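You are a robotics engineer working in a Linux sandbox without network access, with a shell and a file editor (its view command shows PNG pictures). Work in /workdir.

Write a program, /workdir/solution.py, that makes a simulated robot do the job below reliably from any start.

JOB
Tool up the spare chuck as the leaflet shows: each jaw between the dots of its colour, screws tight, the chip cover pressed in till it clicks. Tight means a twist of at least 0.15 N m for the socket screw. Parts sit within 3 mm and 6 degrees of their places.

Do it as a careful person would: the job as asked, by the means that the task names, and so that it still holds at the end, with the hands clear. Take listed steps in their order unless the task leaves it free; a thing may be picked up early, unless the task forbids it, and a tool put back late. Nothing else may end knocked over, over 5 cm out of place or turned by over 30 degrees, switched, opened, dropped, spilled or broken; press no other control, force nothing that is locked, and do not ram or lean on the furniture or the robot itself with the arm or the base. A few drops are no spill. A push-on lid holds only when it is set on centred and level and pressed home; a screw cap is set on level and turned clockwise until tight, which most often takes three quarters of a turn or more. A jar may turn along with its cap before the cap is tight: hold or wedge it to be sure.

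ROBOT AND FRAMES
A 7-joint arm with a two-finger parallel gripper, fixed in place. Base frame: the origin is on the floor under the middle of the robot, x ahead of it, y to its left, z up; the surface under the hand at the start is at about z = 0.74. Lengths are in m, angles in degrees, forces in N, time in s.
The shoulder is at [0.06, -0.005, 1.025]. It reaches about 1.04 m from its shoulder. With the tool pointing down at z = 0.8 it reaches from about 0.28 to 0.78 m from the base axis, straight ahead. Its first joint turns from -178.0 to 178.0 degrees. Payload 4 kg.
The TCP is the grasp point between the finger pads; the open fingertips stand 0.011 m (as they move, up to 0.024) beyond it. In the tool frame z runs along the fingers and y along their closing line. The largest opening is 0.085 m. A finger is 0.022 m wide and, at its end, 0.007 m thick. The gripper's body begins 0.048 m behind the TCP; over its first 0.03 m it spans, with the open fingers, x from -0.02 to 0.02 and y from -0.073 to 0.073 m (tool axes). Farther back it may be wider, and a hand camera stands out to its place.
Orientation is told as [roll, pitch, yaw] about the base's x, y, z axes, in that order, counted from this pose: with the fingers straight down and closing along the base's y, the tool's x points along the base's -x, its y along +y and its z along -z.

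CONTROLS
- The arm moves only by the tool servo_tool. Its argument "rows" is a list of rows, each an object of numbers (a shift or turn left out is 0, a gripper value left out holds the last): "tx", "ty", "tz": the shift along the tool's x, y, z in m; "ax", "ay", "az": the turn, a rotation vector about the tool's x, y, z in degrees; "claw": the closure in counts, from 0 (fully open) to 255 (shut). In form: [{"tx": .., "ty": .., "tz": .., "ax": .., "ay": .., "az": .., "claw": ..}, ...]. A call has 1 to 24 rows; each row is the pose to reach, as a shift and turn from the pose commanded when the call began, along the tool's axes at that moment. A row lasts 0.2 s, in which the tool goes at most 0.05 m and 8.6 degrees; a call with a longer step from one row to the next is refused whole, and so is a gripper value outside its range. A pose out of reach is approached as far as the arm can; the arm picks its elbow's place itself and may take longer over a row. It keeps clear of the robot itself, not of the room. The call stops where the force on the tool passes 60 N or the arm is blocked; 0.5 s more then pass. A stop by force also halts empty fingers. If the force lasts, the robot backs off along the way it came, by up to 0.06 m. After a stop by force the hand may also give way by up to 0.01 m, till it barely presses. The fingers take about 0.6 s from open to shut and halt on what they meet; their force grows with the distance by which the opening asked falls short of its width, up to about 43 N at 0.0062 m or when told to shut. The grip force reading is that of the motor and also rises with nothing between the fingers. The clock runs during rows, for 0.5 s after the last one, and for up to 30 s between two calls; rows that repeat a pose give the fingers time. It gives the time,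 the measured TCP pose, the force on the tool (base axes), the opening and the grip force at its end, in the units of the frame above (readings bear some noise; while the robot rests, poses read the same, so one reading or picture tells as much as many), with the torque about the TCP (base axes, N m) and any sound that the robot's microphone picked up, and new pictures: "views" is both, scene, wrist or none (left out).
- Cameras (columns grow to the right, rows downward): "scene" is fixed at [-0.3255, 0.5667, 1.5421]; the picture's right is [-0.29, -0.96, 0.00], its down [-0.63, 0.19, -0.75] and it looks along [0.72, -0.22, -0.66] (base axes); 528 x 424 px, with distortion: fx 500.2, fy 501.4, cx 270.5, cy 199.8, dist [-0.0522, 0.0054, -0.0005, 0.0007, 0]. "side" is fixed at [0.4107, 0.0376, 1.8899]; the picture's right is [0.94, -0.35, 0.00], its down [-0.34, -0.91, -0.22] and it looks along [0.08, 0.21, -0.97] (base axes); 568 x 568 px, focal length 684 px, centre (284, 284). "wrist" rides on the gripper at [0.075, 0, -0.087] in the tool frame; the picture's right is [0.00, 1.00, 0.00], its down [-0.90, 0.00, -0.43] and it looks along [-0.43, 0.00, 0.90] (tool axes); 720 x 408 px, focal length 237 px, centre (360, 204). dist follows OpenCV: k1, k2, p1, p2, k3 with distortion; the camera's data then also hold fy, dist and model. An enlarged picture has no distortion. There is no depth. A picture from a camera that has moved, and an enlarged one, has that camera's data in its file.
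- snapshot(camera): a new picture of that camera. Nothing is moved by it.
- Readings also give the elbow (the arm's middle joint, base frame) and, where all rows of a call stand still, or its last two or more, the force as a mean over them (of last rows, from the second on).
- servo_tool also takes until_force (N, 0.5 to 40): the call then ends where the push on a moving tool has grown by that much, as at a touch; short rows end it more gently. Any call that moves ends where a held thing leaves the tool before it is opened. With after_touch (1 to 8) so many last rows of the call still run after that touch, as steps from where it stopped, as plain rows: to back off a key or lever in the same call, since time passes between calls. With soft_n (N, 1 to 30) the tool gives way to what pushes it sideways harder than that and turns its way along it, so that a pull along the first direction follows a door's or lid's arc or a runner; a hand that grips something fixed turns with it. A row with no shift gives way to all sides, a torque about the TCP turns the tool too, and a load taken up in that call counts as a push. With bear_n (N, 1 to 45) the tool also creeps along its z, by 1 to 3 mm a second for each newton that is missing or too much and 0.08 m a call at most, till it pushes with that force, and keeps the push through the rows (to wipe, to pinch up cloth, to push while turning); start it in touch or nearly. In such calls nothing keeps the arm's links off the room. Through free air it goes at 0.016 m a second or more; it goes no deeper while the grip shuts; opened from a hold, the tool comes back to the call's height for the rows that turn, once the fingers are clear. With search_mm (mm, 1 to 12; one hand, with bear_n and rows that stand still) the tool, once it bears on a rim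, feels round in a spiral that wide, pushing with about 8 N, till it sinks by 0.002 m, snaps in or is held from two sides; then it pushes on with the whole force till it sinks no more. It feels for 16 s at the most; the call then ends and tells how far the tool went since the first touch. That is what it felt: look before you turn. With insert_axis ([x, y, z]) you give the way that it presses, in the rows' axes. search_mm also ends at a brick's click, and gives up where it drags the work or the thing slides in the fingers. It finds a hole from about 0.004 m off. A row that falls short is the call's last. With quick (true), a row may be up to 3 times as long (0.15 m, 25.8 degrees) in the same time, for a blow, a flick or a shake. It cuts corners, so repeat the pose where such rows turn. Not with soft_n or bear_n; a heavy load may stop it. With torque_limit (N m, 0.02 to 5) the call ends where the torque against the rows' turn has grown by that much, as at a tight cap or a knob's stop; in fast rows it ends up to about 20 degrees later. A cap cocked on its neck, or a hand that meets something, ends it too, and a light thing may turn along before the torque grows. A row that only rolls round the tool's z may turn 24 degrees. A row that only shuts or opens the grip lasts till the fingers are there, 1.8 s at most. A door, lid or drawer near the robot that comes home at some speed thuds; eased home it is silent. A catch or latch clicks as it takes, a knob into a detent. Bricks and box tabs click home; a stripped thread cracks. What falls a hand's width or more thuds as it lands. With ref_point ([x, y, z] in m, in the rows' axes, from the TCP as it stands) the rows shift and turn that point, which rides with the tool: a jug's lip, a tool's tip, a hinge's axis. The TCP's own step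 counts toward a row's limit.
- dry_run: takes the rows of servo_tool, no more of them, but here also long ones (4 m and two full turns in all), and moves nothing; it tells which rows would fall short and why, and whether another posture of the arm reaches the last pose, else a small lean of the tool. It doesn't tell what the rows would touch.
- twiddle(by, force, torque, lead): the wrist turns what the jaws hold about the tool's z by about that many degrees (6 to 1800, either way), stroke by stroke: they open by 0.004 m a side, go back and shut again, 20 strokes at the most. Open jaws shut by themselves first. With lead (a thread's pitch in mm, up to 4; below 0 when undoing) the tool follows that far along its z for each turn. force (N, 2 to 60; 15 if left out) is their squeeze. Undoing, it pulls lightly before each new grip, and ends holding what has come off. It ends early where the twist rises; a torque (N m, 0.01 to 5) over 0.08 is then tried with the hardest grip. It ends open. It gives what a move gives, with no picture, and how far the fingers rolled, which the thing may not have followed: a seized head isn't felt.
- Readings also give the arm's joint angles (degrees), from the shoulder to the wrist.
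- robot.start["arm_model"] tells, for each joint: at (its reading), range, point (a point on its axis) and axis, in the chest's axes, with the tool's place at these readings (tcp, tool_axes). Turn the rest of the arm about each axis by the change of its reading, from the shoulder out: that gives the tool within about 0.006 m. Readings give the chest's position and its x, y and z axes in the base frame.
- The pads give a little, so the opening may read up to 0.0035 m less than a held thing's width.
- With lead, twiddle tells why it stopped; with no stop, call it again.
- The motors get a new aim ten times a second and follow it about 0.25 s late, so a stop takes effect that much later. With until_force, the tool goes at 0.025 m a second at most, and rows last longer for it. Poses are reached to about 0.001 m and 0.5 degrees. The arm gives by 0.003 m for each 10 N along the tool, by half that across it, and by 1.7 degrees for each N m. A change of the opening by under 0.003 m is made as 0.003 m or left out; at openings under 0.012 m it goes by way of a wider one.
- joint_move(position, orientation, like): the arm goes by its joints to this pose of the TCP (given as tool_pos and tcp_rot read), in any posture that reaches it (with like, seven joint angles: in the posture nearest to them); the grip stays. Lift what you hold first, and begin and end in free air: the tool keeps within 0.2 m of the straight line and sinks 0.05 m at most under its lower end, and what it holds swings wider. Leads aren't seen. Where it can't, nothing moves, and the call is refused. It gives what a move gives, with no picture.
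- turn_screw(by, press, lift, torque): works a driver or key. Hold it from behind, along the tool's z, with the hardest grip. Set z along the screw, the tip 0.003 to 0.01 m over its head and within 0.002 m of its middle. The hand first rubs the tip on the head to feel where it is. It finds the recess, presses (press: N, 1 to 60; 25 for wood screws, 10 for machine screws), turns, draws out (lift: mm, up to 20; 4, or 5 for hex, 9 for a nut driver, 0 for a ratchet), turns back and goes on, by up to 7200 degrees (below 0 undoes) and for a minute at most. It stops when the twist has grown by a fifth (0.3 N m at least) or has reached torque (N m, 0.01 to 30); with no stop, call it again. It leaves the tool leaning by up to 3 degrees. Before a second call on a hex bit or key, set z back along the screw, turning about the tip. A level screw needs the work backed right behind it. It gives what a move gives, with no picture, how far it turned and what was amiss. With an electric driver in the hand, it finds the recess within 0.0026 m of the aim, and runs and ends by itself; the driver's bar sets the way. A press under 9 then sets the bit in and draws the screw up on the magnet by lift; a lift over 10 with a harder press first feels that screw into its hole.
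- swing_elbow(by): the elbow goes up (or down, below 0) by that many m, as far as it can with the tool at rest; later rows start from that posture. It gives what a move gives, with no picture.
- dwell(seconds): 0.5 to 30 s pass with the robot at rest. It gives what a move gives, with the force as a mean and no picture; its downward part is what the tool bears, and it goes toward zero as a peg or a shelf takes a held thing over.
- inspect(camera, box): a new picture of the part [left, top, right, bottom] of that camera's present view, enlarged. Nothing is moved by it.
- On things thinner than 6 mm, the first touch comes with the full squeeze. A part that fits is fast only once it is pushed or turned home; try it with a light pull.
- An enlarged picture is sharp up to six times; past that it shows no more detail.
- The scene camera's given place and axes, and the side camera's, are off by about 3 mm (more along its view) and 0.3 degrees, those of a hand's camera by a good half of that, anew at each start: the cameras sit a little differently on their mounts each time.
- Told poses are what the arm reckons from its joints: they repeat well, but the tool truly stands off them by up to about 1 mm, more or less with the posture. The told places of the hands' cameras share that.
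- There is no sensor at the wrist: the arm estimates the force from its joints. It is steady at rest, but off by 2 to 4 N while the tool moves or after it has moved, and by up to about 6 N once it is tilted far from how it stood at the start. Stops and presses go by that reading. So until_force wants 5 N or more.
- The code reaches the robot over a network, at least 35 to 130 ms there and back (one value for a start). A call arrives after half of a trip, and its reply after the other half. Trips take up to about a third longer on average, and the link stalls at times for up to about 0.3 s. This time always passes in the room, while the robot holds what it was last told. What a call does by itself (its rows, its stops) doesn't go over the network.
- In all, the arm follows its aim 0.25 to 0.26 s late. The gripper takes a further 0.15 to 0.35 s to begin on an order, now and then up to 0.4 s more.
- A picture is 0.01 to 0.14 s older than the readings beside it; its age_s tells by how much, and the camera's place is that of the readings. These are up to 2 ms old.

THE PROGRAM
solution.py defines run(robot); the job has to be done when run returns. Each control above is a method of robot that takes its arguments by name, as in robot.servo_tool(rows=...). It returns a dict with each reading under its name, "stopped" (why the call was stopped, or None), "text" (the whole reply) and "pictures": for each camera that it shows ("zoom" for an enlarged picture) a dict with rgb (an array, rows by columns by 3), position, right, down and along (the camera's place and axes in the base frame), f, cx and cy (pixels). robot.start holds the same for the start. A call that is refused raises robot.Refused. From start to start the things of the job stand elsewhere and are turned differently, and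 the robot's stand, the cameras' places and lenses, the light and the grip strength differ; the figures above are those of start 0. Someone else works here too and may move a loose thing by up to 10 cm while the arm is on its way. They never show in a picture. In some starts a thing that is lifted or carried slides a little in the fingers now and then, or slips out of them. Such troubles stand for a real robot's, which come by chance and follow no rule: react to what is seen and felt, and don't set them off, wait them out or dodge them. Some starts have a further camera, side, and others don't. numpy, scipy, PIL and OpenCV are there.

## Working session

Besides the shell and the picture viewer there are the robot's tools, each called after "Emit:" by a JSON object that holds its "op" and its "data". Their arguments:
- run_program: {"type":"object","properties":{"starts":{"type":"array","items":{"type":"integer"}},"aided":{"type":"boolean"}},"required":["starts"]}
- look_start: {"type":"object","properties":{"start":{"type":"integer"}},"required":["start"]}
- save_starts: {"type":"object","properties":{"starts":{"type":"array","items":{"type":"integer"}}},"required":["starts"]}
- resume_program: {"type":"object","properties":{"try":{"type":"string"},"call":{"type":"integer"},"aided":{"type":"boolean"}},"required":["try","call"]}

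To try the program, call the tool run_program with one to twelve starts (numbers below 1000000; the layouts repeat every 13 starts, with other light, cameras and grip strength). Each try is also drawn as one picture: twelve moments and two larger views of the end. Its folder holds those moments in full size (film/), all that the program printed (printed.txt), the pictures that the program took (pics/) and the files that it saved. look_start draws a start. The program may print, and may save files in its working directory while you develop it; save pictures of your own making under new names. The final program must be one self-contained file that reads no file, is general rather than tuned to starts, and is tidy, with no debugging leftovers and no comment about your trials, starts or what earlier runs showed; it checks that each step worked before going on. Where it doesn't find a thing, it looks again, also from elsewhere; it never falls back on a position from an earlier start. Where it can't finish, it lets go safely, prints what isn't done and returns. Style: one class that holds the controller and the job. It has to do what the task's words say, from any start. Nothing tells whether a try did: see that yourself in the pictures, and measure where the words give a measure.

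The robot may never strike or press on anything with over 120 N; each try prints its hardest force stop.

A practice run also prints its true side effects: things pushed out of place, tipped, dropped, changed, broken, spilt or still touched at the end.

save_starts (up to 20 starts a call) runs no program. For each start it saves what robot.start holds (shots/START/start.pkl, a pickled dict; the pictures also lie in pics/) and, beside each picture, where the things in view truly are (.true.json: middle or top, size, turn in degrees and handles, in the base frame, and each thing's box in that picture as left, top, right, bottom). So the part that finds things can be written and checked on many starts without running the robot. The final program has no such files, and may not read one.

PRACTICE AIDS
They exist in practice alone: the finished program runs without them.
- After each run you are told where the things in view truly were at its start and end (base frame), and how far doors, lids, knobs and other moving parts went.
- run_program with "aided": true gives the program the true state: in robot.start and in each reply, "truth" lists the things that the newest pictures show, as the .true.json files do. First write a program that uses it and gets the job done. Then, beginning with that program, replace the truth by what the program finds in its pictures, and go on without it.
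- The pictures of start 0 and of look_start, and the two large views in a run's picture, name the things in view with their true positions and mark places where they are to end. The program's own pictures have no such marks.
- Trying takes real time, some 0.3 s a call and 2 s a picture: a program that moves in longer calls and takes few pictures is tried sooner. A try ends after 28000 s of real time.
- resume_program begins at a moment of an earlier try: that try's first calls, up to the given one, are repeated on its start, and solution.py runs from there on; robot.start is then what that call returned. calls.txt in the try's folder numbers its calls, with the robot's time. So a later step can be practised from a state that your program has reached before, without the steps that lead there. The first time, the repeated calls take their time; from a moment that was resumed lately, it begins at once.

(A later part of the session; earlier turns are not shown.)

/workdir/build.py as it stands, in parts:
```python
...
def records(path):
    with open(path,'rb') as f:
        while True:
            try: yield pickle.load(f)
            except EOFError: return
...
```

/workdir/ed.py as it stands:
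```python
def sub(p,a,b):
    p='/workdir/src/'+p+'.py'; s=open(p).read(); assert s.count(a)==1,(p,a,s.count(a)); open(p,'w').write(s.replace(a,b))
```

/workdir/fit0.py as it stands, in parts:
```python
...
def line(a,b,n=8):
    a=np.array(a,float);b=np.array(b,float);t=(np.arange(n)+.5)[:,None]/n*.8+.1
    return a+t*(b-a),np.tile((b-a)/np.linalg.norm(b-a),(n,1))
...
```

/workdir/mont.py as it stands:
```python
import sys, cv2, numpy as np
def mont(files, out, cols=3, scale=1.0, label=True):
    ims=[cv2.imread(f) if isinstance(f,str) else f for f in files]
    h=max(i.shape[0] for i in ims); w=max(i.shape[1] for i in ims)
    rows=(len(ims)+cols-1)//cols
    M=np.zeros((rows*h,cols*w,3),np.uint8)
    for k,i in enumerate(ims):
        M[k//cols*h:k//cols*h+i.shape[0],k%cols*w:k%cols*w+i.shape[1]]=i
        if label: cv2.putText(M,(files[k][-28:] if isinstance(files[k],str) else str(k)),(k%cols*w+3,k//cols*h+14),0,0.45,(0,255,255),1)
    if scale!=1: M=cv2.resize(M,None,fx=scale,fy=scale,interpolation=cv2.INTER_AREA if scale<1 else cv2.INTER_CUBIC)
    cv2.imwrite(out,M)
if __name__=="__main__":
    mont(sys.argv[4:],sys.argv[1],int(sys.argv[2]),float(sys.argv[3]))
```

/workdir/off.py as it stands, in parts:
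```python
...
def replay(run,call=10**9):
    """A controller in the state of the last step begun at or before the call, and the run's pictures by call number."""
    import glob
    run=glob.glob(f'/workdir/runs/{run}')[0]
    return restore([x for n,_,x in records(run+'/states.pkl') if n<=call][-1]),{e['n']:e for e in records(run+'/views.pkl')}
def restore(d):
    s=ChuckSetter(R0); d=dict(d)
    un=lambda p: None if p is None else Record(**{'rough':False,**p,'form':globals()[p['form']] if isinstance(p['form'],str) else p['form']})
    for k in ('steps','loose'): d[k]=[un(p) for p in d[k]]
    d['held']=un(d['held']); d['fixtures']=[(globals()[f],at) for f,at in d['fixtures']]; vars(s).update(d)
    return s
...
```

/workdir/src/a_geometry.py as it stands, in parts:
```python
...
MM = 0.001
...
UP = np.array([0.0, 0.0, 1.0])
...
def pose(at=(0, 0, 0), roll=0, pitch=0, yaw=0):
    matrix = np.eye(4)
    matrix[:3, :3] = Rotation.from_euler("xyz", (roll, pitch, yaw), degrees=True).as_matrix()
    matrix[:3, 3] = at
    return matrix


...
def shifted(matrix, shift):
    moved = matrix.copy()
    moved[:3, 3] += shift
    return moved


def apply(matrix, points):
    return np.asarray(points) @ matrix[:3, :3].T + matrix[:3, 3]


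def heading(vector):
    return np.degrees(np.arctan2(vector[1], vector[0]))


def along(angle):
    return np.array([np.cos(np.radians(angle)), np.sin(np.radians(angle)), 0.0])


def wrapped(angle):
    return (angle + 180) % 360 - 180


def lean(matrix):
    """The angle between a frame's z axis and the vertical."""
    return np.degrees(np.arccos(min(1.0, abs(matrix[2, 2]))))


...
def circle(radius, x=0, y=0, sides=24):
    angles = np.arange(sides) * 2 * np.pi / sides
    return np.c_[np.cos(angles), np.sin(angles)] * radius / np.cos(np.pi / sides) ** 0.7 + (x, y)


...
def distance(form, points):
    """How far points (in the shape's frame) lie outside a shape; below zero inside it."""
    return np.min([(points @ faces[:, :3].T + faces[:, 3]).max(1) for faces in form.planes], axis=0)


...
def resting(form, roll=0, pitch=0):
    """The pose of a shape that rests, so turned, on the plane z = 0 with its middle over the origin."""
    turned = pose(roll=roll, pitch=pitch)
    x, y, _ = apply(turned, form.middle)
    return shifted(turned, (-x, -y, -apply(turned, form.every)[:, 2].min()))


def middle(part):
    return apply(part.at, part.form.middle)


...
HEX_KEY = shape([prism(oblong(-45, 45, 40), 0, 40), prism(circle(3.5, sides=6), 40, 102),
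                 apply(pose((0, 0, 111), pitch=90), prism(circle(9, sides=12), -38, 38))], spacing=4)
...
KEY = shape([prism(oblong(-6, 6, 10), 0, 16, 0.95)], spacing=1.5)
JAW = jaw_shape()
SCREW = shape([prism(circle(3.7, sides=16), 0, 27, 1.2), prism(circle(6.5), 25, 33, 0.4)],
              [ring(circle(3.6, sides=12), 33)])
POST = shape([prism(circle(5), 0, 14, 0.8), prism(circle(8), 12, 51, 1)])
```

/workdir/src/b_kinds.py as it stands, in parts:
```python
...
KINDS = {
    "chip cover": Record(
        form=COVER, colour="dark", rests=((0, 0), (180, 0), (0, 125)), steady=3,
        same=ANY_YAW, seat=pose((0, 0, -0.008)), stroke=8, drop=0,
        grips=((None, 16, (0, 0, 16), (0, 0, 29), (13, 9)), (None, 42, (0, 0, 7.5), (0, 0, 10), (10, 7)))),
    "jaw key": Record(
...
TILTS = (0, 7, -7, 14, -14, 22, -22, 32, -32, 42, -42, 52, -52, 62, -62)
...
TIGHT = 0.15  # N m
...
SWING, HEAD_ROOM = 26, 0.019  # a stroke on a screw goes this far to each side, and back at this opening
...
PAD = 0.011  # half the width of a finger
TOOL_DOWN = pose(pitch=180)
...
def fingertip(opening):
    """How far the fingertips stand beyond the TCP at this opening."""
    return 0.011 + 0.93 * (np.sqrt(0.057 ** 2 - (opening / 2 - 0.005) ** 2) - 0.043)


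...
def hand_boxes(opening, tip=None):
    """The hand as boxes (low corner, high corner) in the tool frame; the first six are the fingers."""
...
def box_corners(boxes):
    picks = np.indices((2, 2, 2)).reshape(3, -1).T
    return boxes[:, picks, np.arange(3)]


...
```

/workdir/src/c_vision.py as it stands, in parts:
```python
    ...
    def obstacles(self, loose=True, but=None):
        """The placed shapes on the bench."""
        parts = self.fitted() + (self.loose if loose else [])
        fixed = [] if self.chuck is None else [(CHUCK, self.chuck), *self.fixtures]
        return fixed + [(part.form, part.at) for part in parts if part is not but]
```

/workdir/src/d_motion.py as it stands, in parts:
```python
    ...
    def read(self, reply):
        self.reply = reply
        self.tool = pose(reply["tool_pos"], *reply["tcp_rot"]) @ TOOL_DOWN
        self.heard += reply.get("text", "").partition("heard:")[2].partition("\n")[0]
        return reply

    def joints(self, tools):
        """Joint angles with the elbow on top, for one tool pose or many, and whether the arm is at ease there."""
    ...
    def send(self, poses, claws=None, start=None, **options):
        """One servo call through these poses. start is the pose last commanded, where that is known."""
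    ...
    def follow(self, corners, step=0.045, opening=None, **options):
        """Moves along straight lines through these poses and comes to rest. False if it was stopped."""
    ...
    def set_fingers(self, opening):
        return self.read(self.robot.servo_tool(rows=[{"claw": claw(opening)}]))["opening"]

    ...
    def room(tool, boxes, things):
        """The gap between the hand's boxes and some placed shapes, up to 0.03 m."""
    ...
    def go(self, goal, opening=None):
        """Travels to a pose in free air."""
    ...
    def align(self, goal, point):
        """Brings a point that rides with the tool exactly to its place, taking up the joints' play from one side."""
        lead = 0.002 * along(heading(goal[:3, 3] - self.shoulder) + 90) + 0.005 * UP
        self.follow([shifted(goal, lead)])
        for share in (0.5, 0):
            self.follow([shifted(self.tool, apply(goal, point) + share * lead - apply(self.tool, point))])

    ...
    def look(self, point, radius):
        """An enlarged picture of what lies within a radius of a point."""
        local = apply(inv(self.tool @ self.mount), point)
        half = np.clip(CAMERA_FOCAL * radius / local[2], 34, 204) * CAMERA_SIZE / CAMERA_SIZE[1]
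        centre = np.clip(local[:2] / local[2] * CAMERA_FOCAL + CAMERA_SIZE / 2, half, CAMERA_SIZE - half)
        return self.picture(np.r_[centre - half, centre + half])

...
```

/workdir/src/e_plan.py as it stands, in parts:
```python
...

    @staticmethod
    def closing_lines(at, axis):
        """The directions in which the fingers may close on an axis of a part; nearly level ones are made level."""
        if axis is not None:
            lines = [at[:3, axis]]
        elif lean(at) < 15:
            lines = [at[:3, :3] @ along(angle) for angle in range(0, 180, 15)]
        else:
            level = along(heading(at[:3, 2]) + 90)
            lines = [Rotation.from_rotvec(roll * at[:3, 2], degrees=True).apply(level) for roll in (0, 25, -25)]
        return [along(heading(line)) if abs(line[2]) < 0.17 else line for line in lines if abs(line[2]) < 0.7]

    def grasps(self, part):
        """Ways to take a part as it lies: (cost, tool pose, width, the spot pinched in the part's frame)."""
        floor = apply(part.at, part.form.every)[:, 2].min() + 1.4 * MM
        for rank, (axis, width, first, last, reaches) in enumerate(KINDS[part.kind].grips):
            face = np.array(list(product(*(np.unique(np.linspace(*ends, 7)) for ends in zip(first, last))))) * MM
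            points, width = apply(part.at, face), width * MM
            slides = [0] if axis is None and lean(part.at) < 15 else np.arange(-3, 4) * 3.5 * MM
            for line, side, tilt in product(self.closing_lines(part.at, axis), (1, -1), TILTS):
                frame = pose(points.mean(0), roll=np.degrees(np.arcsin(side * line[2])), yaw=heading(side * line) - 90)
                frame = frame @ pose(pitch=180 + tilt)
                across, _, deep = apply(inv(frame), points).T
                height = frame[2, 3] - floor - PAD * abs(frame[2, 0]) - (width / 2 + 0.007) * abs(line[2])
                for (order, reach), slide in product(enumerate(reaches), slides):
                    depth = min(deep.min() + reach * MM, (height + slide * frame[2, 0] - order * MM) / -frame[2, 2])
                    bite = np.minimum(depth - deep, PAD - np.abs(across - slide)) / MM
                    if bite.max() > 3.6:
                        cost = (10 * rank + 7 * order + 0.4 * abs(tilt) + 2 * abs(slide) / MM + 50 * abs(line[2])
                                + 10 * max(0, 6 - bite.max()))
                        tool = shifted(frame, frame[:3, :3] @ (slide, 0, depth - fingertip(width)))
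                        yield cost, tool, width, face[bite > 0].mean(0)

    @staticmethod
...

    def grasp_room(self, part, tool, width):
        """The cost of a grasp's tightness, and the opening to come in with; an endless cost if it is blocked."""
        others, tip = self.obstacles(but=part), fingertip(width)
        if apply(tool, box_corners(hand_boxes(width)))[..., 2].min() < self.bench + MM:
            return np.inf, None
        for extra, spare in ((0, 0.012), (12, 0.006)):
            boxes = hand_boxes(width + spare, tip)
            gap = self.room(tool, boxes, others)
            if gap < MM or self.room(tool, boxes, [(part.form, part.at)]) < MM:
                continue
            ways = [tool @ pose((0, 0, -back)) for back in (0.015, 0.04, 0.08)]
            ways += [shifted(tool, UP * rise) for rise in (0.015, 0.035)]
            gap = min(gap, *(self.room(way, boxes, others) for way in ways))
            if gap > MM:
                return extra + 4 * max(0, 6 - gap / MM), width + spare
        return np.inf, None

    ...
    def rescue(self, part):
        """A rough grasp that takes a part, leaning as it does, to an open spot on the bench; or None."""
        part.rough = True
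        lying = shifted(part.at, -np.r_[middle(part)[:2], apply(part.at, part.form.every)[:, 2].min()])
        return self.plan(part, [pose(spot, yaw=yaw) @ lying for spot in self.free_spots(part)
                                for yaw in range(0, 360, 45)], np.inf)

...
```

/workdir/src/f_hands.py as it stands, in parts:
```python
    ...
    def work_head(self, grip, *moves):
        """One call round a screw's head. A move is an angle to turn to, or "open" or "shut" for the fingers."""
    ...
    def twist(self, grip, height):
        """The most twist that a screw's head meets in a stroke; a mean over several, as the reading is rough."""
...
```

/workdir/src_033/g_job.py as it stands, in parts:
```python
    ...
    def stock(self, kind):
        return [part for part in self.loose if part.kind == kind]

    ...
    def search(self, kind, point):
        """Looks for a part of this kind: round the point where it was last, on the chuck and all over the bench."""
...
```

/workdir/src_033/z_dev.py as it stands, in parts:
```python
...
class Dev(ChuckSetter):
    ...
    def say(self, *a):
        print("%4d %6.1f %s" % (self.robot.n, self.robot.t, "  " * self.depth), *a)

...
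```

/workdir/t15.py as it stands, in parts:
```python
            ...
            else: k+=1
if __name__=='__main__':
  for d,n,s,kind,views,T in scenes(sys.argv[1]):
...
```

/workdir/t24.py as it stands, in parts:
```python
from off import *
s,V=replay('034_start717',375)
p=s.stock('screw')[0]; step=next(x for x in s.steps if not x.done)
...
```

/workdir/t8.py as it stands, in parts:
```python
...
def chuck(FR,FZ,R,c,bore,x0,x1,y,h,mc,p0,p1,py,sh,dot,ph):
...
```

View /workdir/pics/x.jpg

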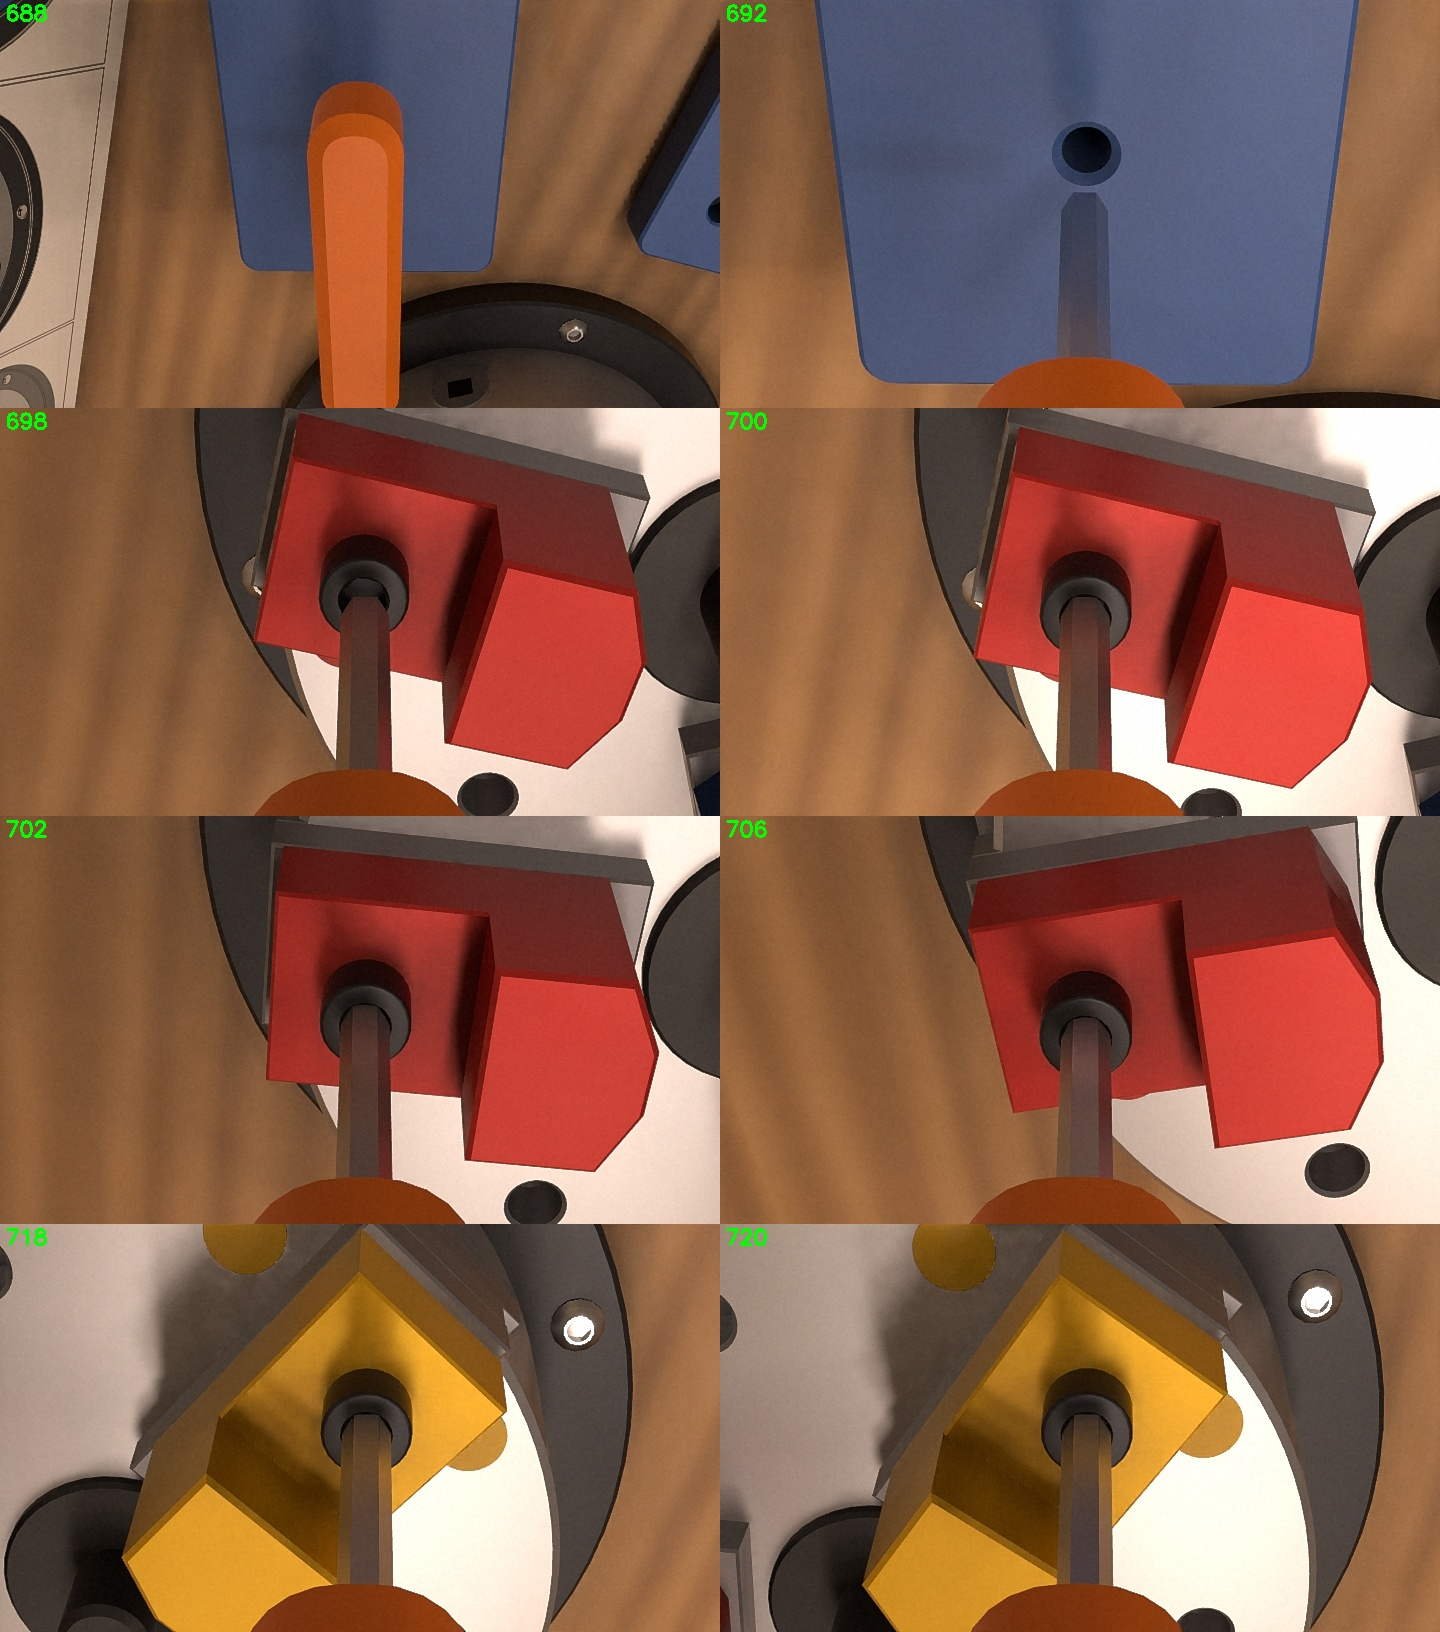

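```bash
cd /workdir; cat > k2.py <<'EOF'
def T(name):
    return [(t['centre'], t['yaw'], t.get('tilt'), t.get('foot_top_z')[0]) for t in job.robot.truth if name in t['name']]
at = pose((0.6058, -0.3562, job.bench), yaw=-76)
c = apply(at, (0, 0, 0.111))
job.fixtures = [(f, a) for f, a in job.fixtures if f is not HEX_KEY]
tools = [at @ pose((0, 0, 0.111), yaw=yaw) @ pose(pitch=180 - 12) @ pose((0, 0, 0.011 - fingertip(0.018))) for yaw in (0, 180)]
tool = min(tools, key=lambda t: abs(job.joints(t)[0][0, 6]))
job.go(shifted(tool, 0.07 * UP), 0.04)
job.follow([tool], 0.01, until_force=12)
job.say('w', job.set_fingers(0))
hold = inv(job.tool) @ at
job.follow([shifted(job.tool, 0.05 * UP)], 0.01)
tip = apply(hold, (0, 0, 0.006))
job.look(apply(job.tool, tip), 0.03)
job.follow([shifted(job.tool, 0.09 * UP)], 0.02)
for screw in [s for s in job.steps if s.form is SCREW]:
    head = apply(screw.station, (0.066, 0, 0.036))
    goal = shifted(job.tool, head + 0.03 * UP - apply(job.tool, tip))
    job.follow([shifted(goal, UP * max(0, (job.tool - goal)[2, 3])), goal], 0.025)
    job.align(shifted(goal, -0.027 * UP), tip)
    job.look(apply(job.tool, tip), 0.015)
    job.follow([shifted(job.tool, -0.009 * UP)], 0.002, until_force=5)
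    base = job.tool
    def at_angle(a, dz=0):
        return pose(head + dz * UP, yaw=-a) @ pose(-head) @ base
    def yaw():
        job.look(apply(job.tool, tip), 0.015)
        return [t[1] for t in T('socket') if norm(np.array(t[0][:2]) - head[:2]) < 0.01], T('t-handle')[0][1]
    for a in range(0, 130, 4):
        r = job.send([at_angle(a, (job.tool - base)[2, 3])] * 3, bear_n=6, insert_axis=(-job.tool[2, :3]).tolist())
        job.say('seek', a, (apply(job.tool, tip) - head) * 1000, r['wrist_force'], 'Tz', r['ft_torque'][2])
        if (apply(job.tool, tip) - head)[2] < -0.003:
            break
    dz = -0.004 - (apply(base, tip) - head)[2]
    job.send([at_angle(a, dz)] * 2)
    def step(a, tag, pic):
        r = job.send([at_angle(a, dz)], start=job.commanded)
        tz = r['ft_torque'][2] + np.cross(job.tool[:3, 3] - head, r['wrist_force'])[2]
        job.say('DATA', screw.name[7:10], tag, a, '%.2f' % wrapped(heading(base[:3, 1]) - job.yaw() - 90), '%.3f' % tz, r['opening'], yaw() if pic else '')
        return tz
    for k in range(8):
        step(a + k % 2 - 1, 'idle', k == 0)
    last = []
    for k in range(70):
        a += 0.7
        last.append(step(a, 'up', k % 3 == 0))
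        if np.mean(last[-6:]) > 0.6:
            break
    for k in range(10):
        a -= 6
        step(a, 'back', k % 3 == 0)
    last = []
    for k in range(80):
        a += 1
        last.append(step(a, 'again', k % 4 == 0))
        if np.mean(last[-6:]) > 0.6:
            break
    step(a - 8, 'off', True)
    job.follow([shifted(job.tool, 0.04 * UP)], 0.005)
    job.follow([shifted(base, 0.04 * UP)])
EOF
python3 build.py dev codefile=k2.py state=runs/034_start719:686
```

```text
1817 lines
```

Emit:
{"op": "resume_program", "data": {"try": "034_start719", "call": 686, "aided": true}}

```text
start 719: the program ran to its end; ended at 1589 s after 588 calls; force stops 0; side effects: tee key is still touched; picture: runs/037_start719/film.png
truly, at the start (base frame, m): jaw key middle [0.333, 0.072, 0.748], turned -44.0 degrees; top jaw middle [0.456, -0.055, 0.758], turned -34.0 degrees; stop post middle [0.347, -0.147, 0.765], turned 144.0 degrees; jaw key middle [0.396, -0.046, 0.748], turned 6.0 degrees; top jaw middle [0.426, 0.032, 0.758], turned -1.0 degrees; stop post middle [0.351, -0.462, 0.765], turned 127.0 degrees; jaw key middle [0.561, 0.141, 0.748], turned 160.0 degrees; top jaw middle [0.616, 0.143, 0.758], turned 26.0 degrees; stop post middle [0.431, -0.566, 0.765], turned 37.0 degrees; socket screw middle [0.423, -0.35, 0.762], turned -92.0 degrees; socket screw middle [0.421, -0.402, 0.762], turned -92.0 degrees; socket screw middle [0.419, -0.454, 0.762], turned -92.0 degrees; chip cover middle [0.586, 0.029, 0.755], turned -43.0 degrees; t-handle hex key middle [0.606, -0.356, 0.803], turned -76.0 degrees; hex key holder middle [0.606, -0.356, 0.76], turned -76.0 degrees; chuck parts holder middle [0.451, -0.403, 0.75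], turned -92.0 degrees
truly, at the end (base frame, m): top jaw middle [0.563, -0.2, 0.838], turned 0.0 degrees; stop post middle [0.347, -0.147, 0.765], turned 144.0 degrees; top jaw middle [0.483, -0.154, 0.838], turned 120.0 degrees; stop post middle [0.351, -0.462, 0.765], turned 127.0 degrees; top jaw middle [0.484, -0.246, 0.838], turned -120.0 degrees; stop post middle [0.431, -0.566, 0.765], turned 37.0 degrees; socket screw middle [0.477, -0.143, 0.829], turned -179.0 degrees; socket screw middle [0.576, -0.2, 0.829], turned 137.0 degrees; socket screw middle [0.477, -0.257, 0.829], turned 171.0 degrees; chip cover middle [0.51, -0.2, 0.817], turned -73.0 degrees; t-handle hex key middle [0.475, -0.141, 0.944], turned -77.0 degrees; hex key holder middle [0.606, -0.356, 0.76], turned -76.0 degrees; chuck parts holder middle [0.451, -0.403, 0.75], turned -92.0 degrees; leaflet middle [0.787, -0.256, 0.873], turned -95.0 degrees
END 1274 1588.9
```

```bash
cd /workdir; cat > k3.py <<'EOF'
import re,numpy as np,sys,glob,cv2
L=open(glob.glob(f'runs/{sys.argv[1]}*')[0]+'/out.txt').read().split('\n')
for l in L:
    if 'seek' in l: print(l[:110])
D={}
for l in L:
    if 'DATA' in l:
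        p=l.split(); m=re.search(r'\(\[([-\d.]+)\], ([-\d.]+)',l)
        D.setdefault(p[3],[]).append((p[4],float(p[5]),float(p[6]),float(p[7]),float(p[8]),float(m[1]) if m else np.nan,float(m[2]) if m else np.nan))
im=np.full((900,1400,3),255,np.uint8)
for j,(n,R) in enumerate(D.items()):
    y0=300*j+190
    for t in (-.4,-.2,0,.2,.4,.6): cv2.line(im,(0,int(y0-t*220)),(1400,int(y0-t*220)),(200,200,200) if t else (0,0,0))
    for i,r in enumerate(R):
        x=20+i*8; cv2.circle(im,(x,int(y0-r[3]*220)),3,dict(idle=(0,150,0),up=(0,0,255),back=(255,0,0),again=(0,128,255),off=(0,0,0))[r[0]],-1)
        if r[5]==r[5]: cv2.putText(im,'%d'%r[5],(x-12,y0+70+(i//3%2)*14),0,.38,(0,0,0))
    print(n,'idle',np.mean([r[3] for r in R if r[0]=='idle']))
cv2.imwrite('pics/x.png',im)
EOF
python3 k3.py 037
```

```text
 699 1173.1  seek 0 [ 0.103  -0.4428 -1.1118] [-2.3, -0.7, 5.3] Tz 0.14
 700 1174.3  seek 4 [ 0.0576 -0.5246 -1.2112] [-2.9, -2.0, 6.4] Tz 0.02
 701 1175.4  seek 8 [ 0.1108 -0.2811 -1.6075] [-2.2, -1.1, 4.3] Tz -0.11
 702 1176.6  seek 12 [-0.1826 -0.4567 -4.812 ] [-1.6, -1.4, 3.6] Tz -0.08
 858 1283.8  seek 0 [ 0.2221  0.2771 -1.3119] [-1.9, -1.7, 6.4] Tz 0.02
 859 1285.0  seek 4 [ 0.2677  0.3758 -1.3161] [-2.5, -1.7, 6.6] Tz 0.05
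 860 1286.2  seek 8 [-0.0738  0.0939 -1.2973] [-1.7, -0.6, 4.3] Tz 0.17
 861 1287.4  seek 12 [ 0.1085  0.3658 -1.3079] [-2.1, -0.9, 4.9] Tz -0.01
 862 1288.5  seek 16 [ 0.318   0.0918 -1.3237] [-2.6, -1.5, 4.3] Tz 0.06
 863 1289.7  seek 20 [ 0.3561  0.2874 -1.3069] [-3.2, -0.5, 4.6] Tz -0.32
 864 1290.9  seek 24 [ 0.2551  0.2543 -1.4157] [-2.9, -0.6, 5.8] Tz 0.02
 865 1292.1  seek 28 [ 0.2402  0.2361 -1.4115] [-1.6, -1.7, 4.8] Tz -0.11
 866 1293.3  seek 32 [ 0.3886  0.3266 -1.5149] [-1.9, -1.4, 6.4] Tz 0.11
 867 1294.4  seek 36 [ 0.5142  0.335  -1.7959] [-2.5, -0.2, 7.1] Tz 0.07
 868 1295.6  seek 40 [ 0.4064  0.1206 -5.0069] [-2.2, -0.5, 4.4] Tz 0.07
1019 1400.6  seek 0 [-0.0877  0.4971 -0.3033] [-1.3, -1.9, 5.4] Tz -0.05
1020 1401.8  seek 4 [ 0.1223  0.2424 -0.2984] [-1.2, -1.6, 6.1] Tz 0.05
1021 1403.0  seek 8 [ 0.1046  0.27   -0.2984] [0.0, -2.4, 5.7] Tz 0.04
1022 1404.2  seek 12 [ 0.0922  0.0394 -0.3033] [0.1, -2.5, 5.5] Tz 0.15
1023 1405.3  seek 16 [-0.1448  0.349  -0.3984] [0.3, -1.7, 5.2] Tz 0.06
1024 1406.5  seek 20 [-0.2691  0.4416 -0.3965] [-1.1, -0.7, 6.7] Tz 0.08
1025 1407.7  seek 24 [-0.3504  0.5689 -0.416 ] [-1.3, -0.6, 4.1] Tz 0.06
1026 1408.9  seek 28 [ 0.0683  0.9087 -0.2943] [-1.4, -0.2, 5.9] Tz -0.1
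1027 1410.1  seek 32 [ 0.5523  0.4101 -0.2106] [-1.2, 0.1, 6.8] Tz 0.03
1028 1411.3  seek 36 [-0.5257  0.5425 -0.3033] [-0.9, -0.9, 6.0] Tz 0.12
1029 1412.5  seek 40 [-0.0117  0.2163 -0.3102] [-3.5, -1.3, 5.1] Tz -0.01
1030 1413.7  seek 44 [ 0.1855 -0.161  -0.3   ] [-2.3, -1.2, 5.5] Tz 0.13
1031 1414.8  seek 48 [ 0.418   0.2109 -0.4012] [-3.1, -0.9, 5.3] Tz -0.07
1032 1416.0  seek 52 [ 0.511   0.2057 -0.3857] [-1.3, 0.5, 4.2] Tz 0.13
1033 1417.2  seek 56 [ 0.388   0.4471 -0.4176] [-2.7, 1.3, 6.4] Tz -0.03
1034 1418.4  seek 60 [ 0.3929  0.4387 -0.3012] [-0.9, 0.1, 6.4] Tz -0.08
1035 1419.6  seek 64 [ 0.2771  0.4235 -0.2984] [-0.2, 1.0, 4.9] Tz 0.28
1036 1420.8  seek 68 [ 0.3831  0.3611 -0.2992] [-1.0, 1.2, 6.0] Tz 0.01
1037 1422.0  seek 72 [ 0.4495  0.4589 -0.3011] [-0.6, 1.2, 3.6] Tz 0.08
1038 1423.1  seek 76 [ 0.4475  0.0217 -0.4074] [-0.3, 0.1, 4.4] Tz 0.14
1039 1424.3  seek 80 [ 0.5938  0.2281 -0.2943] [-0.3, 0.0, 5.5] Tz 0.05
1040 1425.5  seek 84 [ 0.5432  0.1968 -0.2121] [-1.2, 0.3, 5.3] Tz 0.03
1041 1426.7  seek 88 [ 0.5166 -0.0033 -0.2033] [-2.4, -0.2, 7.0] Tz 0.01
1042 1427.9  seek 92 [ 0.3211 -0.0572 -0.1797] [-2.8, -1.2, 6.9] Tz 0.09
1043 1429.1  seek 96 [ 0.2141 -0.1687 -0.2106] [-2.0, -0.3, 7.4] Tz 0.18
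1044 1430.3  seek 100 [-0.2969 -0.1053 -0.7   ] [-0.7, 0.3, 4.7] Tz 0.18
1045 1431.5  seek 104 [-0.0297 -0.2624 -0.5149] [0.4, 0.6, 6.0] Tz -0.05
1046 1432.6  seek 108 [-0.1462 -0.4528 -0.4913] [-0.6, -0.4, 2.8] Tz 0.05
1047 1433.8  seek 112 [ 0.3639 -0.1744 -0.5984] [-0.3, -0.3, 5.5] Tz -0.06
1048 1435.0  seek 116 [ 0.7573 -0.2572 -0.7   ] [0.3, -0.4, 5.0] Tz 0.09
1049 1436.2  seek 120 [ 0.9786  0.0566 -0.6992] [-0.6, -0.9, 5.2] Tz 0.03
1050 1437.4  seek 124 [ 0.812   0.1512 -0.7121] [1.3, -0.9, 5.2] Tz 0.07
1051 1438.5  seek 128 [ 1.1136  0.2331 -0.7176] [0.5, -0.6, 5.4] Tz -0.03
red idle 0.004375
yel idle -0.030125
blu idle 0.112625
```

View /workdir/pics/x.png

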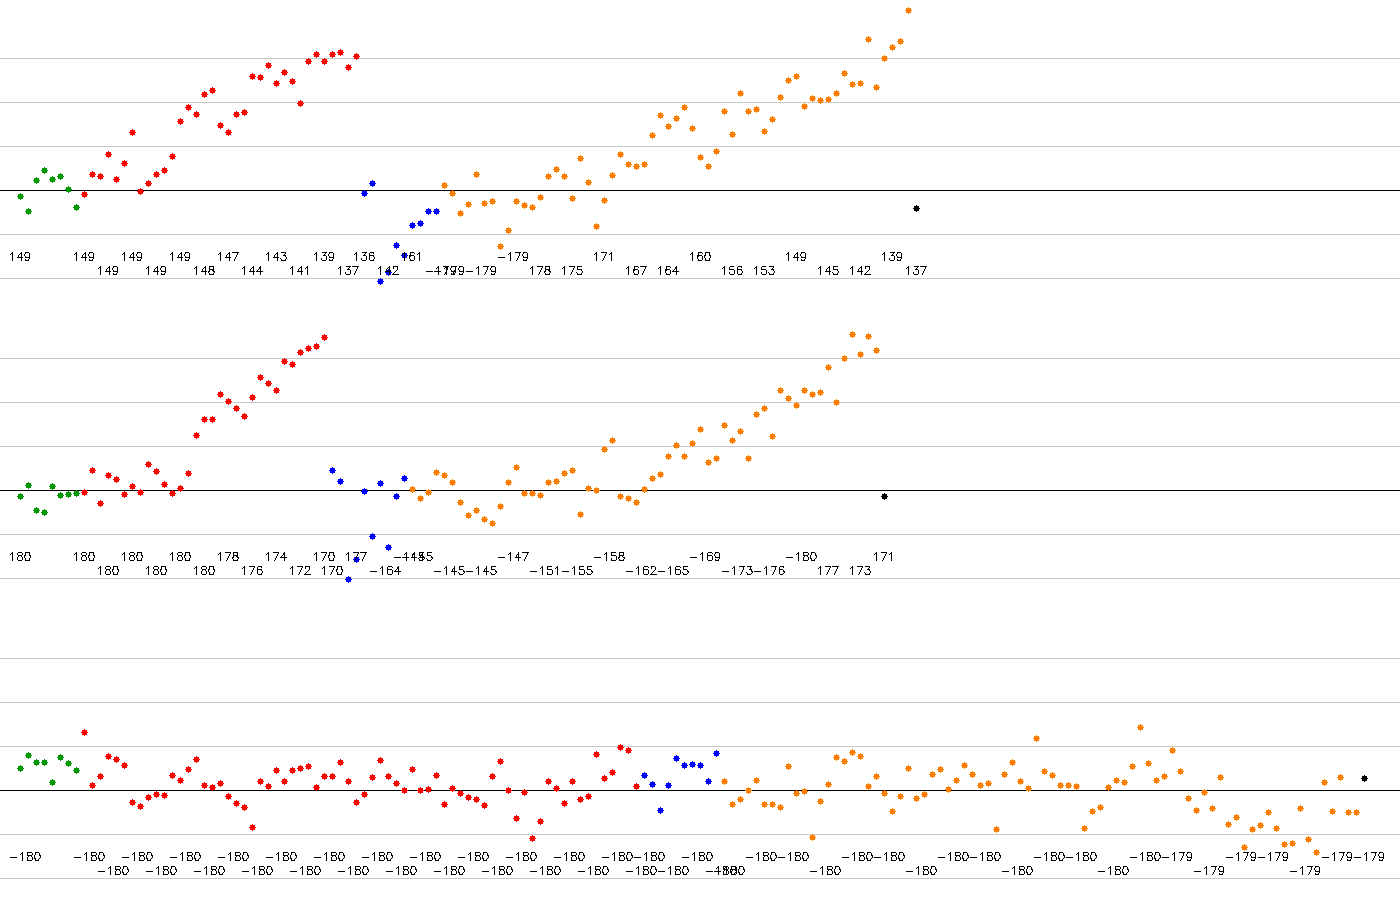

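```bash
cd /workdir
cat > /tmp/e.py <<'EOF'
from ed import sub
sub('b_kinds','''# The tries at a screw: the fingertips' height over the jaw (mm), and by how much the twist must pass TIGHT.
TWIST_TRIES = ((3.6, 0.05), (4.0, 0.03), (4.3, 0.01), (3.0, 0), (3.7, 0), (4.6, 0))''',
'''# The tries at a screw: the fingertips' height over the jaw (mm), the angle by which the readings are staggered,
# and by how much the twist must pass TIGHT.
TWIST_TRIES = ((3.6, 0, 0.05), (3.8, 7, 0.03), (4.2, 4, 0.01), (4.0, 0, 0), (3.2, 7, 0), (3.7, 3, 0), (4.5, 7, 0))''')
sub('f_hands','def twist(self, grip, height):','def twist(self, grip, height, stagger):')
sub('f_hands','''            stroke = [self.work_head(grip, "shut", 45 - SWING)]
            stroke += [self.work_head(grip, rest - SWING) for rest in (30, 15, 0)]
''','''            stroke = [self.work_head(grip, "shut", 45 + stagger - SWING)]
            stroke += [self.work_head(grip, rest + stagger - SWING) for rest in (30, 15, 0)]
''')
sub('f_hands','''not any(self.twist(grip, height) >= TIGHT + margin for height, margin in TWIST_TRIES)''','''not any(self.twist(grip, *way) >= TIGHT + margin for *way, margin in TWIST_TRIES)''')
EOF
PYTHONPATH=/workdir python3 /tmp/e.py; (timeout 560 python3 t25.py 1 100 screw)
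```

```text
  no screw 711 r 0.127 az 125 R 0.66 [(27, 'CHUCK'), (29, 'HEX_KEY'), (63, 'POST')]
  no screw 716 r 0.114 az -109 R 0.56 [(14, 'CHUCK'), (17, 'POST'), (74, 'LEAFLET')]
  no screw 711 r 0.140 az 76 R 0.57 [(25, 'POST'), (40, 'CHUCK'), (43, 'POST')]
  no screw 710 r 0.123 az 115 R 0.69 [(23, 'CHUCK'), (33, 'HEX_KEY'), (58, 'HOLDER')]
  no screw 719 r 0.108 az 120 R 0.55 [(8, 'CHUCK'), (23, 'HOLDER'), (29, 'HEX_KEY')]
  no screw 717 r 0.126 az 100 R 0.56 [(25, 'HEX_KEY'), (26, 'CHUCK'), (36, 'POST')]
  no screw 710 r 0.123 az 116 R 0.70 [(23, 'CHUCK'), (30, 'HEX_KEY'), (58, 'HOLDER')]
  no screw 713 r 0.121 az -115 R 0.64 [(21, 'CHUCK'), (28, 'POST'), (33, 'POST')]
screw 8 of 100 107s
```

```bash
cd /workdir; cat > t27.py <<'EOF'
# collect hard scenes (no rescue) for later experiments
from off import *
import glob,off
rng=np.random.default_rng(int(sys.argv[1])); runs=sorted(glob.glob('runs/034*')+glob.glob('runs/028*')); N=int(sys.argv[2]); bad=[]; t0=time.time()
ST={d:[(name,x) for n,name,x in records(d+'/states.pkl')] for d in runs}
for kind in sys.argv[3:]:
    kind=next(k for k in KINDS if k.endswith(kind)); traits=KINDS[kind]; no=0
    for k in range(N):
        while True:
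            d=runs[rng.integers(len(runs))]
            S=[x for name,x in ST[d] if [q for q in x['steps'] if q['name']==name][0]['kind']==kind]
            if S: break
        st=dict(S[rng.integers(len(S))]); st.pop('bare',0); s=restore(st); s.failed=[]
        rest=traits.rests[rng.integers(3)] if traits.form is KEY or traits.form is JAW else (0,83) if traits.form is SCREW else (0,90) if traits.form is POST else (0,125)
        while True:
            r=rng.uniform(.105,.15); az=rng.uniform(-130,130); xy=s.chuck[:3,3]+r*along(heading(s.shoulder-s.chuck[:3,3])+az); xy[2]=s.bench
            at=pose(xy,yaw=rng.uniform(0,360))@resting(traits.form,*rest)
            if min(distance(f,apply(inv(a),apply(at,traits.form.points))).min() for f,a in s.obstacles())>.0005: break
        p=Record(kind=kind,form=traits.form,at=at,score=1.5,rough=False); s.loose.append(p)
        s.tool=pose(xy+.2*UP)@TOOL_DOWN; s.reply=dict(s.reply); s.reply['joint angles']=s.joints(s.tool)[0][0]
        if not s.rescue(p):
            no+=1; pickle.dump((d,st,kind,at),open('hard.pkl','ab'))
    print(kind,no,'of',N,'%.0fs'%(time.time()-t0),flush=True)
EOF
rm -f hard.pkl; (OMP_NUM_THREADS=1 timeout 560 python3 t27.py 1 300 screw &  OMP_NUM_THREADS=1 timeout 560 python3 t27.py 2 90 key post cover; wait)
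```

```text
jaw key 1 of 90 145s
stop post 1 of 90 277s
screw 13 of 300 338s
chip cover 0 of 90 491s
```

```bash
cd /workdir; cat > t28.py <<'EOF'
from off import *
import off
def scenes():
    for d,st,kind,at in records('hard.pkl'):
        s=restore(st); s.failed=[]; p=Record(kind=kind,form=KINDS[kind].form,at=at,score=1.5,rough=False); s.loose.append(p)
        s.tool=pose(middle(p)+.2*UP)@TOOL_DOWN; s.reply=dict(s.reply); s.reply['joint angles']=s.joints(s.tool)[0][0]
        yield d,s,p
    s,V=replay('034_start717',375); p=s.stock('screw')[0]; s.failed=[]
    s.tool=pose(middle(p)+.2*UP)@TOOL_DOWN; s.reply=dict(s.reply); s.reply['joint angles']=s.joints(s.tool)[0][0]
    yield '717',s,p
def cand(p,points,yaw,tilt,roll,slide,h):
    frame=pose((*points.mean(0)[:2],points[:,2].min()+1.4*MM+h+PAD*np.sin(np.radians(abs(tilt)))),yaw=yaw)@pose((slide,0,0),roll=roll)@pose(pitch=180+tilt)
    across,span,deep=apply(inv(frame),points).T
    bite=np.minimum(-deep,PAD-np.abs(across))
    if bite.max()>.004 and (w:=np.ptp(span[bite>0]))-np.ptp(span[bite>.002])<MM and .006<w<.07:
        return frame@pose((0,span[bite>0].min()+w/2,-fingertip(w))),w
if __name__=='__main__':
  rng=np.random.default_rng(0)
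  for d,s,p in scenes():
    pts=apply(p.at,p.form.points); others=s.obstacles(but=p); t0=time.time()
    def val(x):
        c=cand(p,pts,*x)
        if c is None or not s.joints(c[0])[1][0]: return -1
        tool,w=c; b=hand_boxes(w+.005,fingertip(w))
        g=apply(tool,box_corners(b))[...,2].min()-s.bench+.001
        for way in (tool,tool@pose((0,0,-.015)),tool@pose((0,0,-.04)),shifted(tool,.015*UP),shifted(tool,.035*UP)):
            g=min(g,s.room(way,b,others))
            if g<-.008: return g-.01
        return g
    X=np.c_[rng.uniform(0,360,2500),rng.normal(0,20,2500),rng.normal(0,8,2500),rng.uniform(-.012,.012,2500),rng.uniform(0,.005,2500)]
    v=np.array([val(x) for x in X]); first=v.max()
    for it in range(3):
        top=X[np.argsort(-v)[:8]]; Y=np.repeat(top,40,0)+rng.normal(size=(320,5))*(5,4,3,.002,.001)/(1+it); X=np.vstack([X,Y]); v=np.r_[v,[val(y) for y in Y]]
    near=sorted((round(distance(f,apply(inv(a),[middle(p)]))[0]*1e3),[n for n,u in vars(off).items() if u is f and n.isupper()][0]) for f,a in others)[:3]
    x=X[v.argmax()]
    print(d[-3:],p.kind,near,'gap %.1f %.1f'%(first*1e3,v.max()*1e3),np.round(x*(1,1,1,1e3,1e3)),'w %.0f'%(cand(p,pts,*x)[1]*1e3),'%.0fs'%(time.time()-t0),flush=True)
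EOF
timeout 570 python3 t28.py
```

```text
720 screw [(6, 'CHUCK'), (74, 'JAW'), (80, 'SCREW')] gap 3.1 3.8 [ 99. -16.  -7.  -9.   4.] w 9 5s
406 screw [(12, 'CHUCK'), (94, 'COVER'), (96, 'SCREW')] gap 0.1 4.4 [25. -0. -4. -7.  4.] w 33 7s
720 screw [(15, 'CHUCK'), (24, 'POST'), (96, 'COVER')] gap -1.6 1.8 [172.  -7.  14.  11.   3.] w 8 7s
405 jaw key [(13, 'POST'), (22, 'CHUCK'), (43, 'HEX_KEY')] gap -1.7 3.1 [  8.   0. -14.  14.   4.] w 15 12s
404 screw [(22, 'CHUCK'), (89, 'JAW'), (89, 'KEY')] gap 3.6 6.1 [337.  -2.   4.   1.   5.] w 13 4s
408 screw [(16, 'POST'), (31, 'HEX_KEY'), (33, 'CHUCK')] gap 2.1 5.0 [268.  39.   4.   5.   4.] w 13 10s
407 screw [(7, 'JAW'), (41, 'CHUCK'), (94, 'JAW')] gap -3.1 -0.1 [343.  -1. -13.   5.   4.] w 34 9s
405 screw [(15, 'HEX_KEY'), (17, 'POST'), (25, 'CHUCK')] gap 0.7 2.5 [134.   3.  -9.  -2.   5.] w 34 9s
720 screw [(21, 'POST'), (31, 'HEX_KEY'), (38, 'CHUCK')] gap -0.8 0.7 [275.  10.   9.   8.   3.] w 33 6s
404 screw [(7, 'CHUCK'), (76, 'JAW'), (83, 'KEY')] gap -1.4 1.6 [147.   6.  -8.   6.   3.] w 34 6s
711 screw [(8, 'CHUCK'), (37, 'POST'), (50, 'HEX_KEY')] gap 1.1 1.6 [136.  -5.  -1.  -3.   0.] w 34 7s
719 stop post [(19, 'CHUCK'), (76, 'JAW'), (91, 'KEY')] gap 5.3 6.5 [275. -45.   1.  -9.   4.] w 18 4s
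404 screw [(9, 'CHUCK'), (44, 'POST'), (91, 'COVER')] gap 3.7 5.2 [251.   2.  -0. -11.   3.] w 34 8s
720 screw [(20, 'CHUCK'), (38, 'POST'), (56, 'HEX_KEY')] gap 2.2 4.2 [111. -22.  -2.  -7.   3.] w 8 5s
715 screw [(29, 'HEX_KEY'), (48, 'CHUCK'), (52, 'HOLDER')] gap 2.6 6.7 [133.   1.  -4.   9.   5.] w 13 9s
717 screw [(25, 'CHUCK'), (32, 'HEX_KEY'), (42, 'POST')] gap -0.1 3.6 [337.   8.  10.  -7.   6.] w 33 7s
```

```bash
cd /workdir; cp -r src src_035; cat > /tmp/e.py <<'EOF'
from ed import sub
import re
s=open('/workdir/src/e_plan.py').read()
a=s.index('    @staticmethod\n    def rough_grasps'); b=s.index('    def grasp_room')
new='''    @staticmethod
    def rough_grasp(part, yaw, tilt, roll, slide, rise):
        """A way to get hold of a part anyhow (degrees, mm), in the same form; None unless the pads meet steep sides."""
        points = apply(part.at, part.form.points)
        height = points[:, 2].min() + (1.4 + abs(rise)) * MM + PAD * np.sin(np.radians(abs(tilt)))
        frame = pose((*points.mean(0)[:2], height), yaw=yaw) @ pose((slide * MM, 0, 0), roll) @ pose(pitch=180 + tilt)
        across, span, deep = apply(inv(frame), points).T
        bite = np.minimum(-deep, PAD - np.abs(across))
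        width = np.ptp(span[bite > 0]) if bite.max() > 0.004 else 0
        if not 0.006 < width < 0.07 or width - np.ptp(span[bite > 0.002]) > MM:
            return None
        cost = 2 * width / MM + 4 * abs(rise) + 0.4 * abs(tilt) + abs(roll) + 2 * abs(slide)
        tool = frame @ pose((0, span[bite > 0].min() + width / 2, -fingertip(width)))
        return cost, tool, width, part.form.points[bite > 0].mean(0)

    def rough_grasps(self, part):
        """Rough grasps from all round; where there is little room for them, more near those that have most."""
        others, chance, found = self.obstacles(but=part), np.random.default_rng(len(self.failed)), []

        def gap(cost, tool, width, spot):
            ways, boxes = [tool, tool @ pose((0, 0, -0.08))], hand_boxes(width + 0.006, fingertip(width))
            if not self.joints(ways)[1].all():
                return -1
            low = apply(tool, box_corners(boxes))[..., 2].min() - self.bench
            return min(8 * low, self.room(tool, boxes, others), self.room(shifted(tool, 0.015 * UP), boxes, others))
        ways = product(range(0, 360, 15), TILTS[:11], [0], (0, 4, -4, 8, -8), np.arange(0, 30, 2.5))
        for spread in (2, 1.5, 1, 0.5, 0):
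            found += [(gap(*grasp), way, grasp) for way in ways if (grasp := self.rough_grasp(part, *way))]
            best = [(room, way) for room, way, _ in sorted(found, key=lambda one: -one[0])[:15]]
            ways = [way + chance.normal(size=5) * (5, 4, 4, 2, 1) * spread for room, way in best * 40 if room < 0.004]
        return [grasp for room, _, grasp in found if room > MM]

'''
open('/workdir/src/e_plan.py','w').write(s[:a]+new+s[b:])
EOF
PYTHONPATH=/workdir python3 /tmp/e.py; cat > t29.py <<'EOF'
from t28 import *
for d,s,p in scenes():
    t0=time.time(); pl=s.rescue(p)
    print(d[-3:],p.kind,'R %.2f'%norm(middle(p)[:2]-s.shoulder[:2]),pl and 'cost %.0f w %.0f lean %.0f roll %.0f gap %.1f'%(pl.cost,pl.width*1e3,lean(pl.tool),np.degrees(pl.tool[2,1]),1e3*s.room(pl.tool,hand_boxes(pl.opening,fingertip(pl.width)),s.obstacles(but=p))),'%.0fs'%(time.time()-t0),flush=True)
EOF
timeout 570 python3 t29.py
```

```text
720 screw R 0.55 cost 90 w 9 lean 33 roll 4 gap 3.4 7s
406 screw R 0.46 cost 102 w 33 lean 2 roll -1 gap 4.1 9s
720 screw R 0.61 None 8s
405 jaw key R 0.61 cost 123 w 14 lean 12 roll -11 gap 1.9 30s
404 screw R 0.39 cost 50 w 13 lean 5 roll 5 gap 7.6 5s
408 screw R 0.68 cost 107 w 13 lean 38 roll 1 gap 1.2 7s
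407 screw R 0.41 None 8s
405 screw R 0.58 cost 117 w 32 lean 15 roll -0 gap 2.4 10s
720 screw R 0.67 None 8s
404 screw R 0.41 None 6s
711 screw R 0.62 cost 116 w 34 lean 4 roll 0 gap 1.0 9s
719 stop post R 0.37 cost 123 w 17 lean 38 roll 1 gap 3.4 7s
404 screw R 0.53 cost 90 w 9 lean 26 roll 6 gap 3.1 5s
720 screw R 0.65 cost 98 w 9 lean 36 roll -0 gap 3.0 7s
715 screw R 0.61 cost 69 w 14 lean 6 roll -5 gap 5.5 10s
717 screw R 0.55 cost 133 w 33 lean 12 roll 9 gap 2.5 14s
```

```bash
cd /workdir; python3 build.py dev notight 'drops=[index] if index in (0,7,8,9,10,11,12) and rng.uniform()<0.5 else []'
```

```text
1834 lines
```

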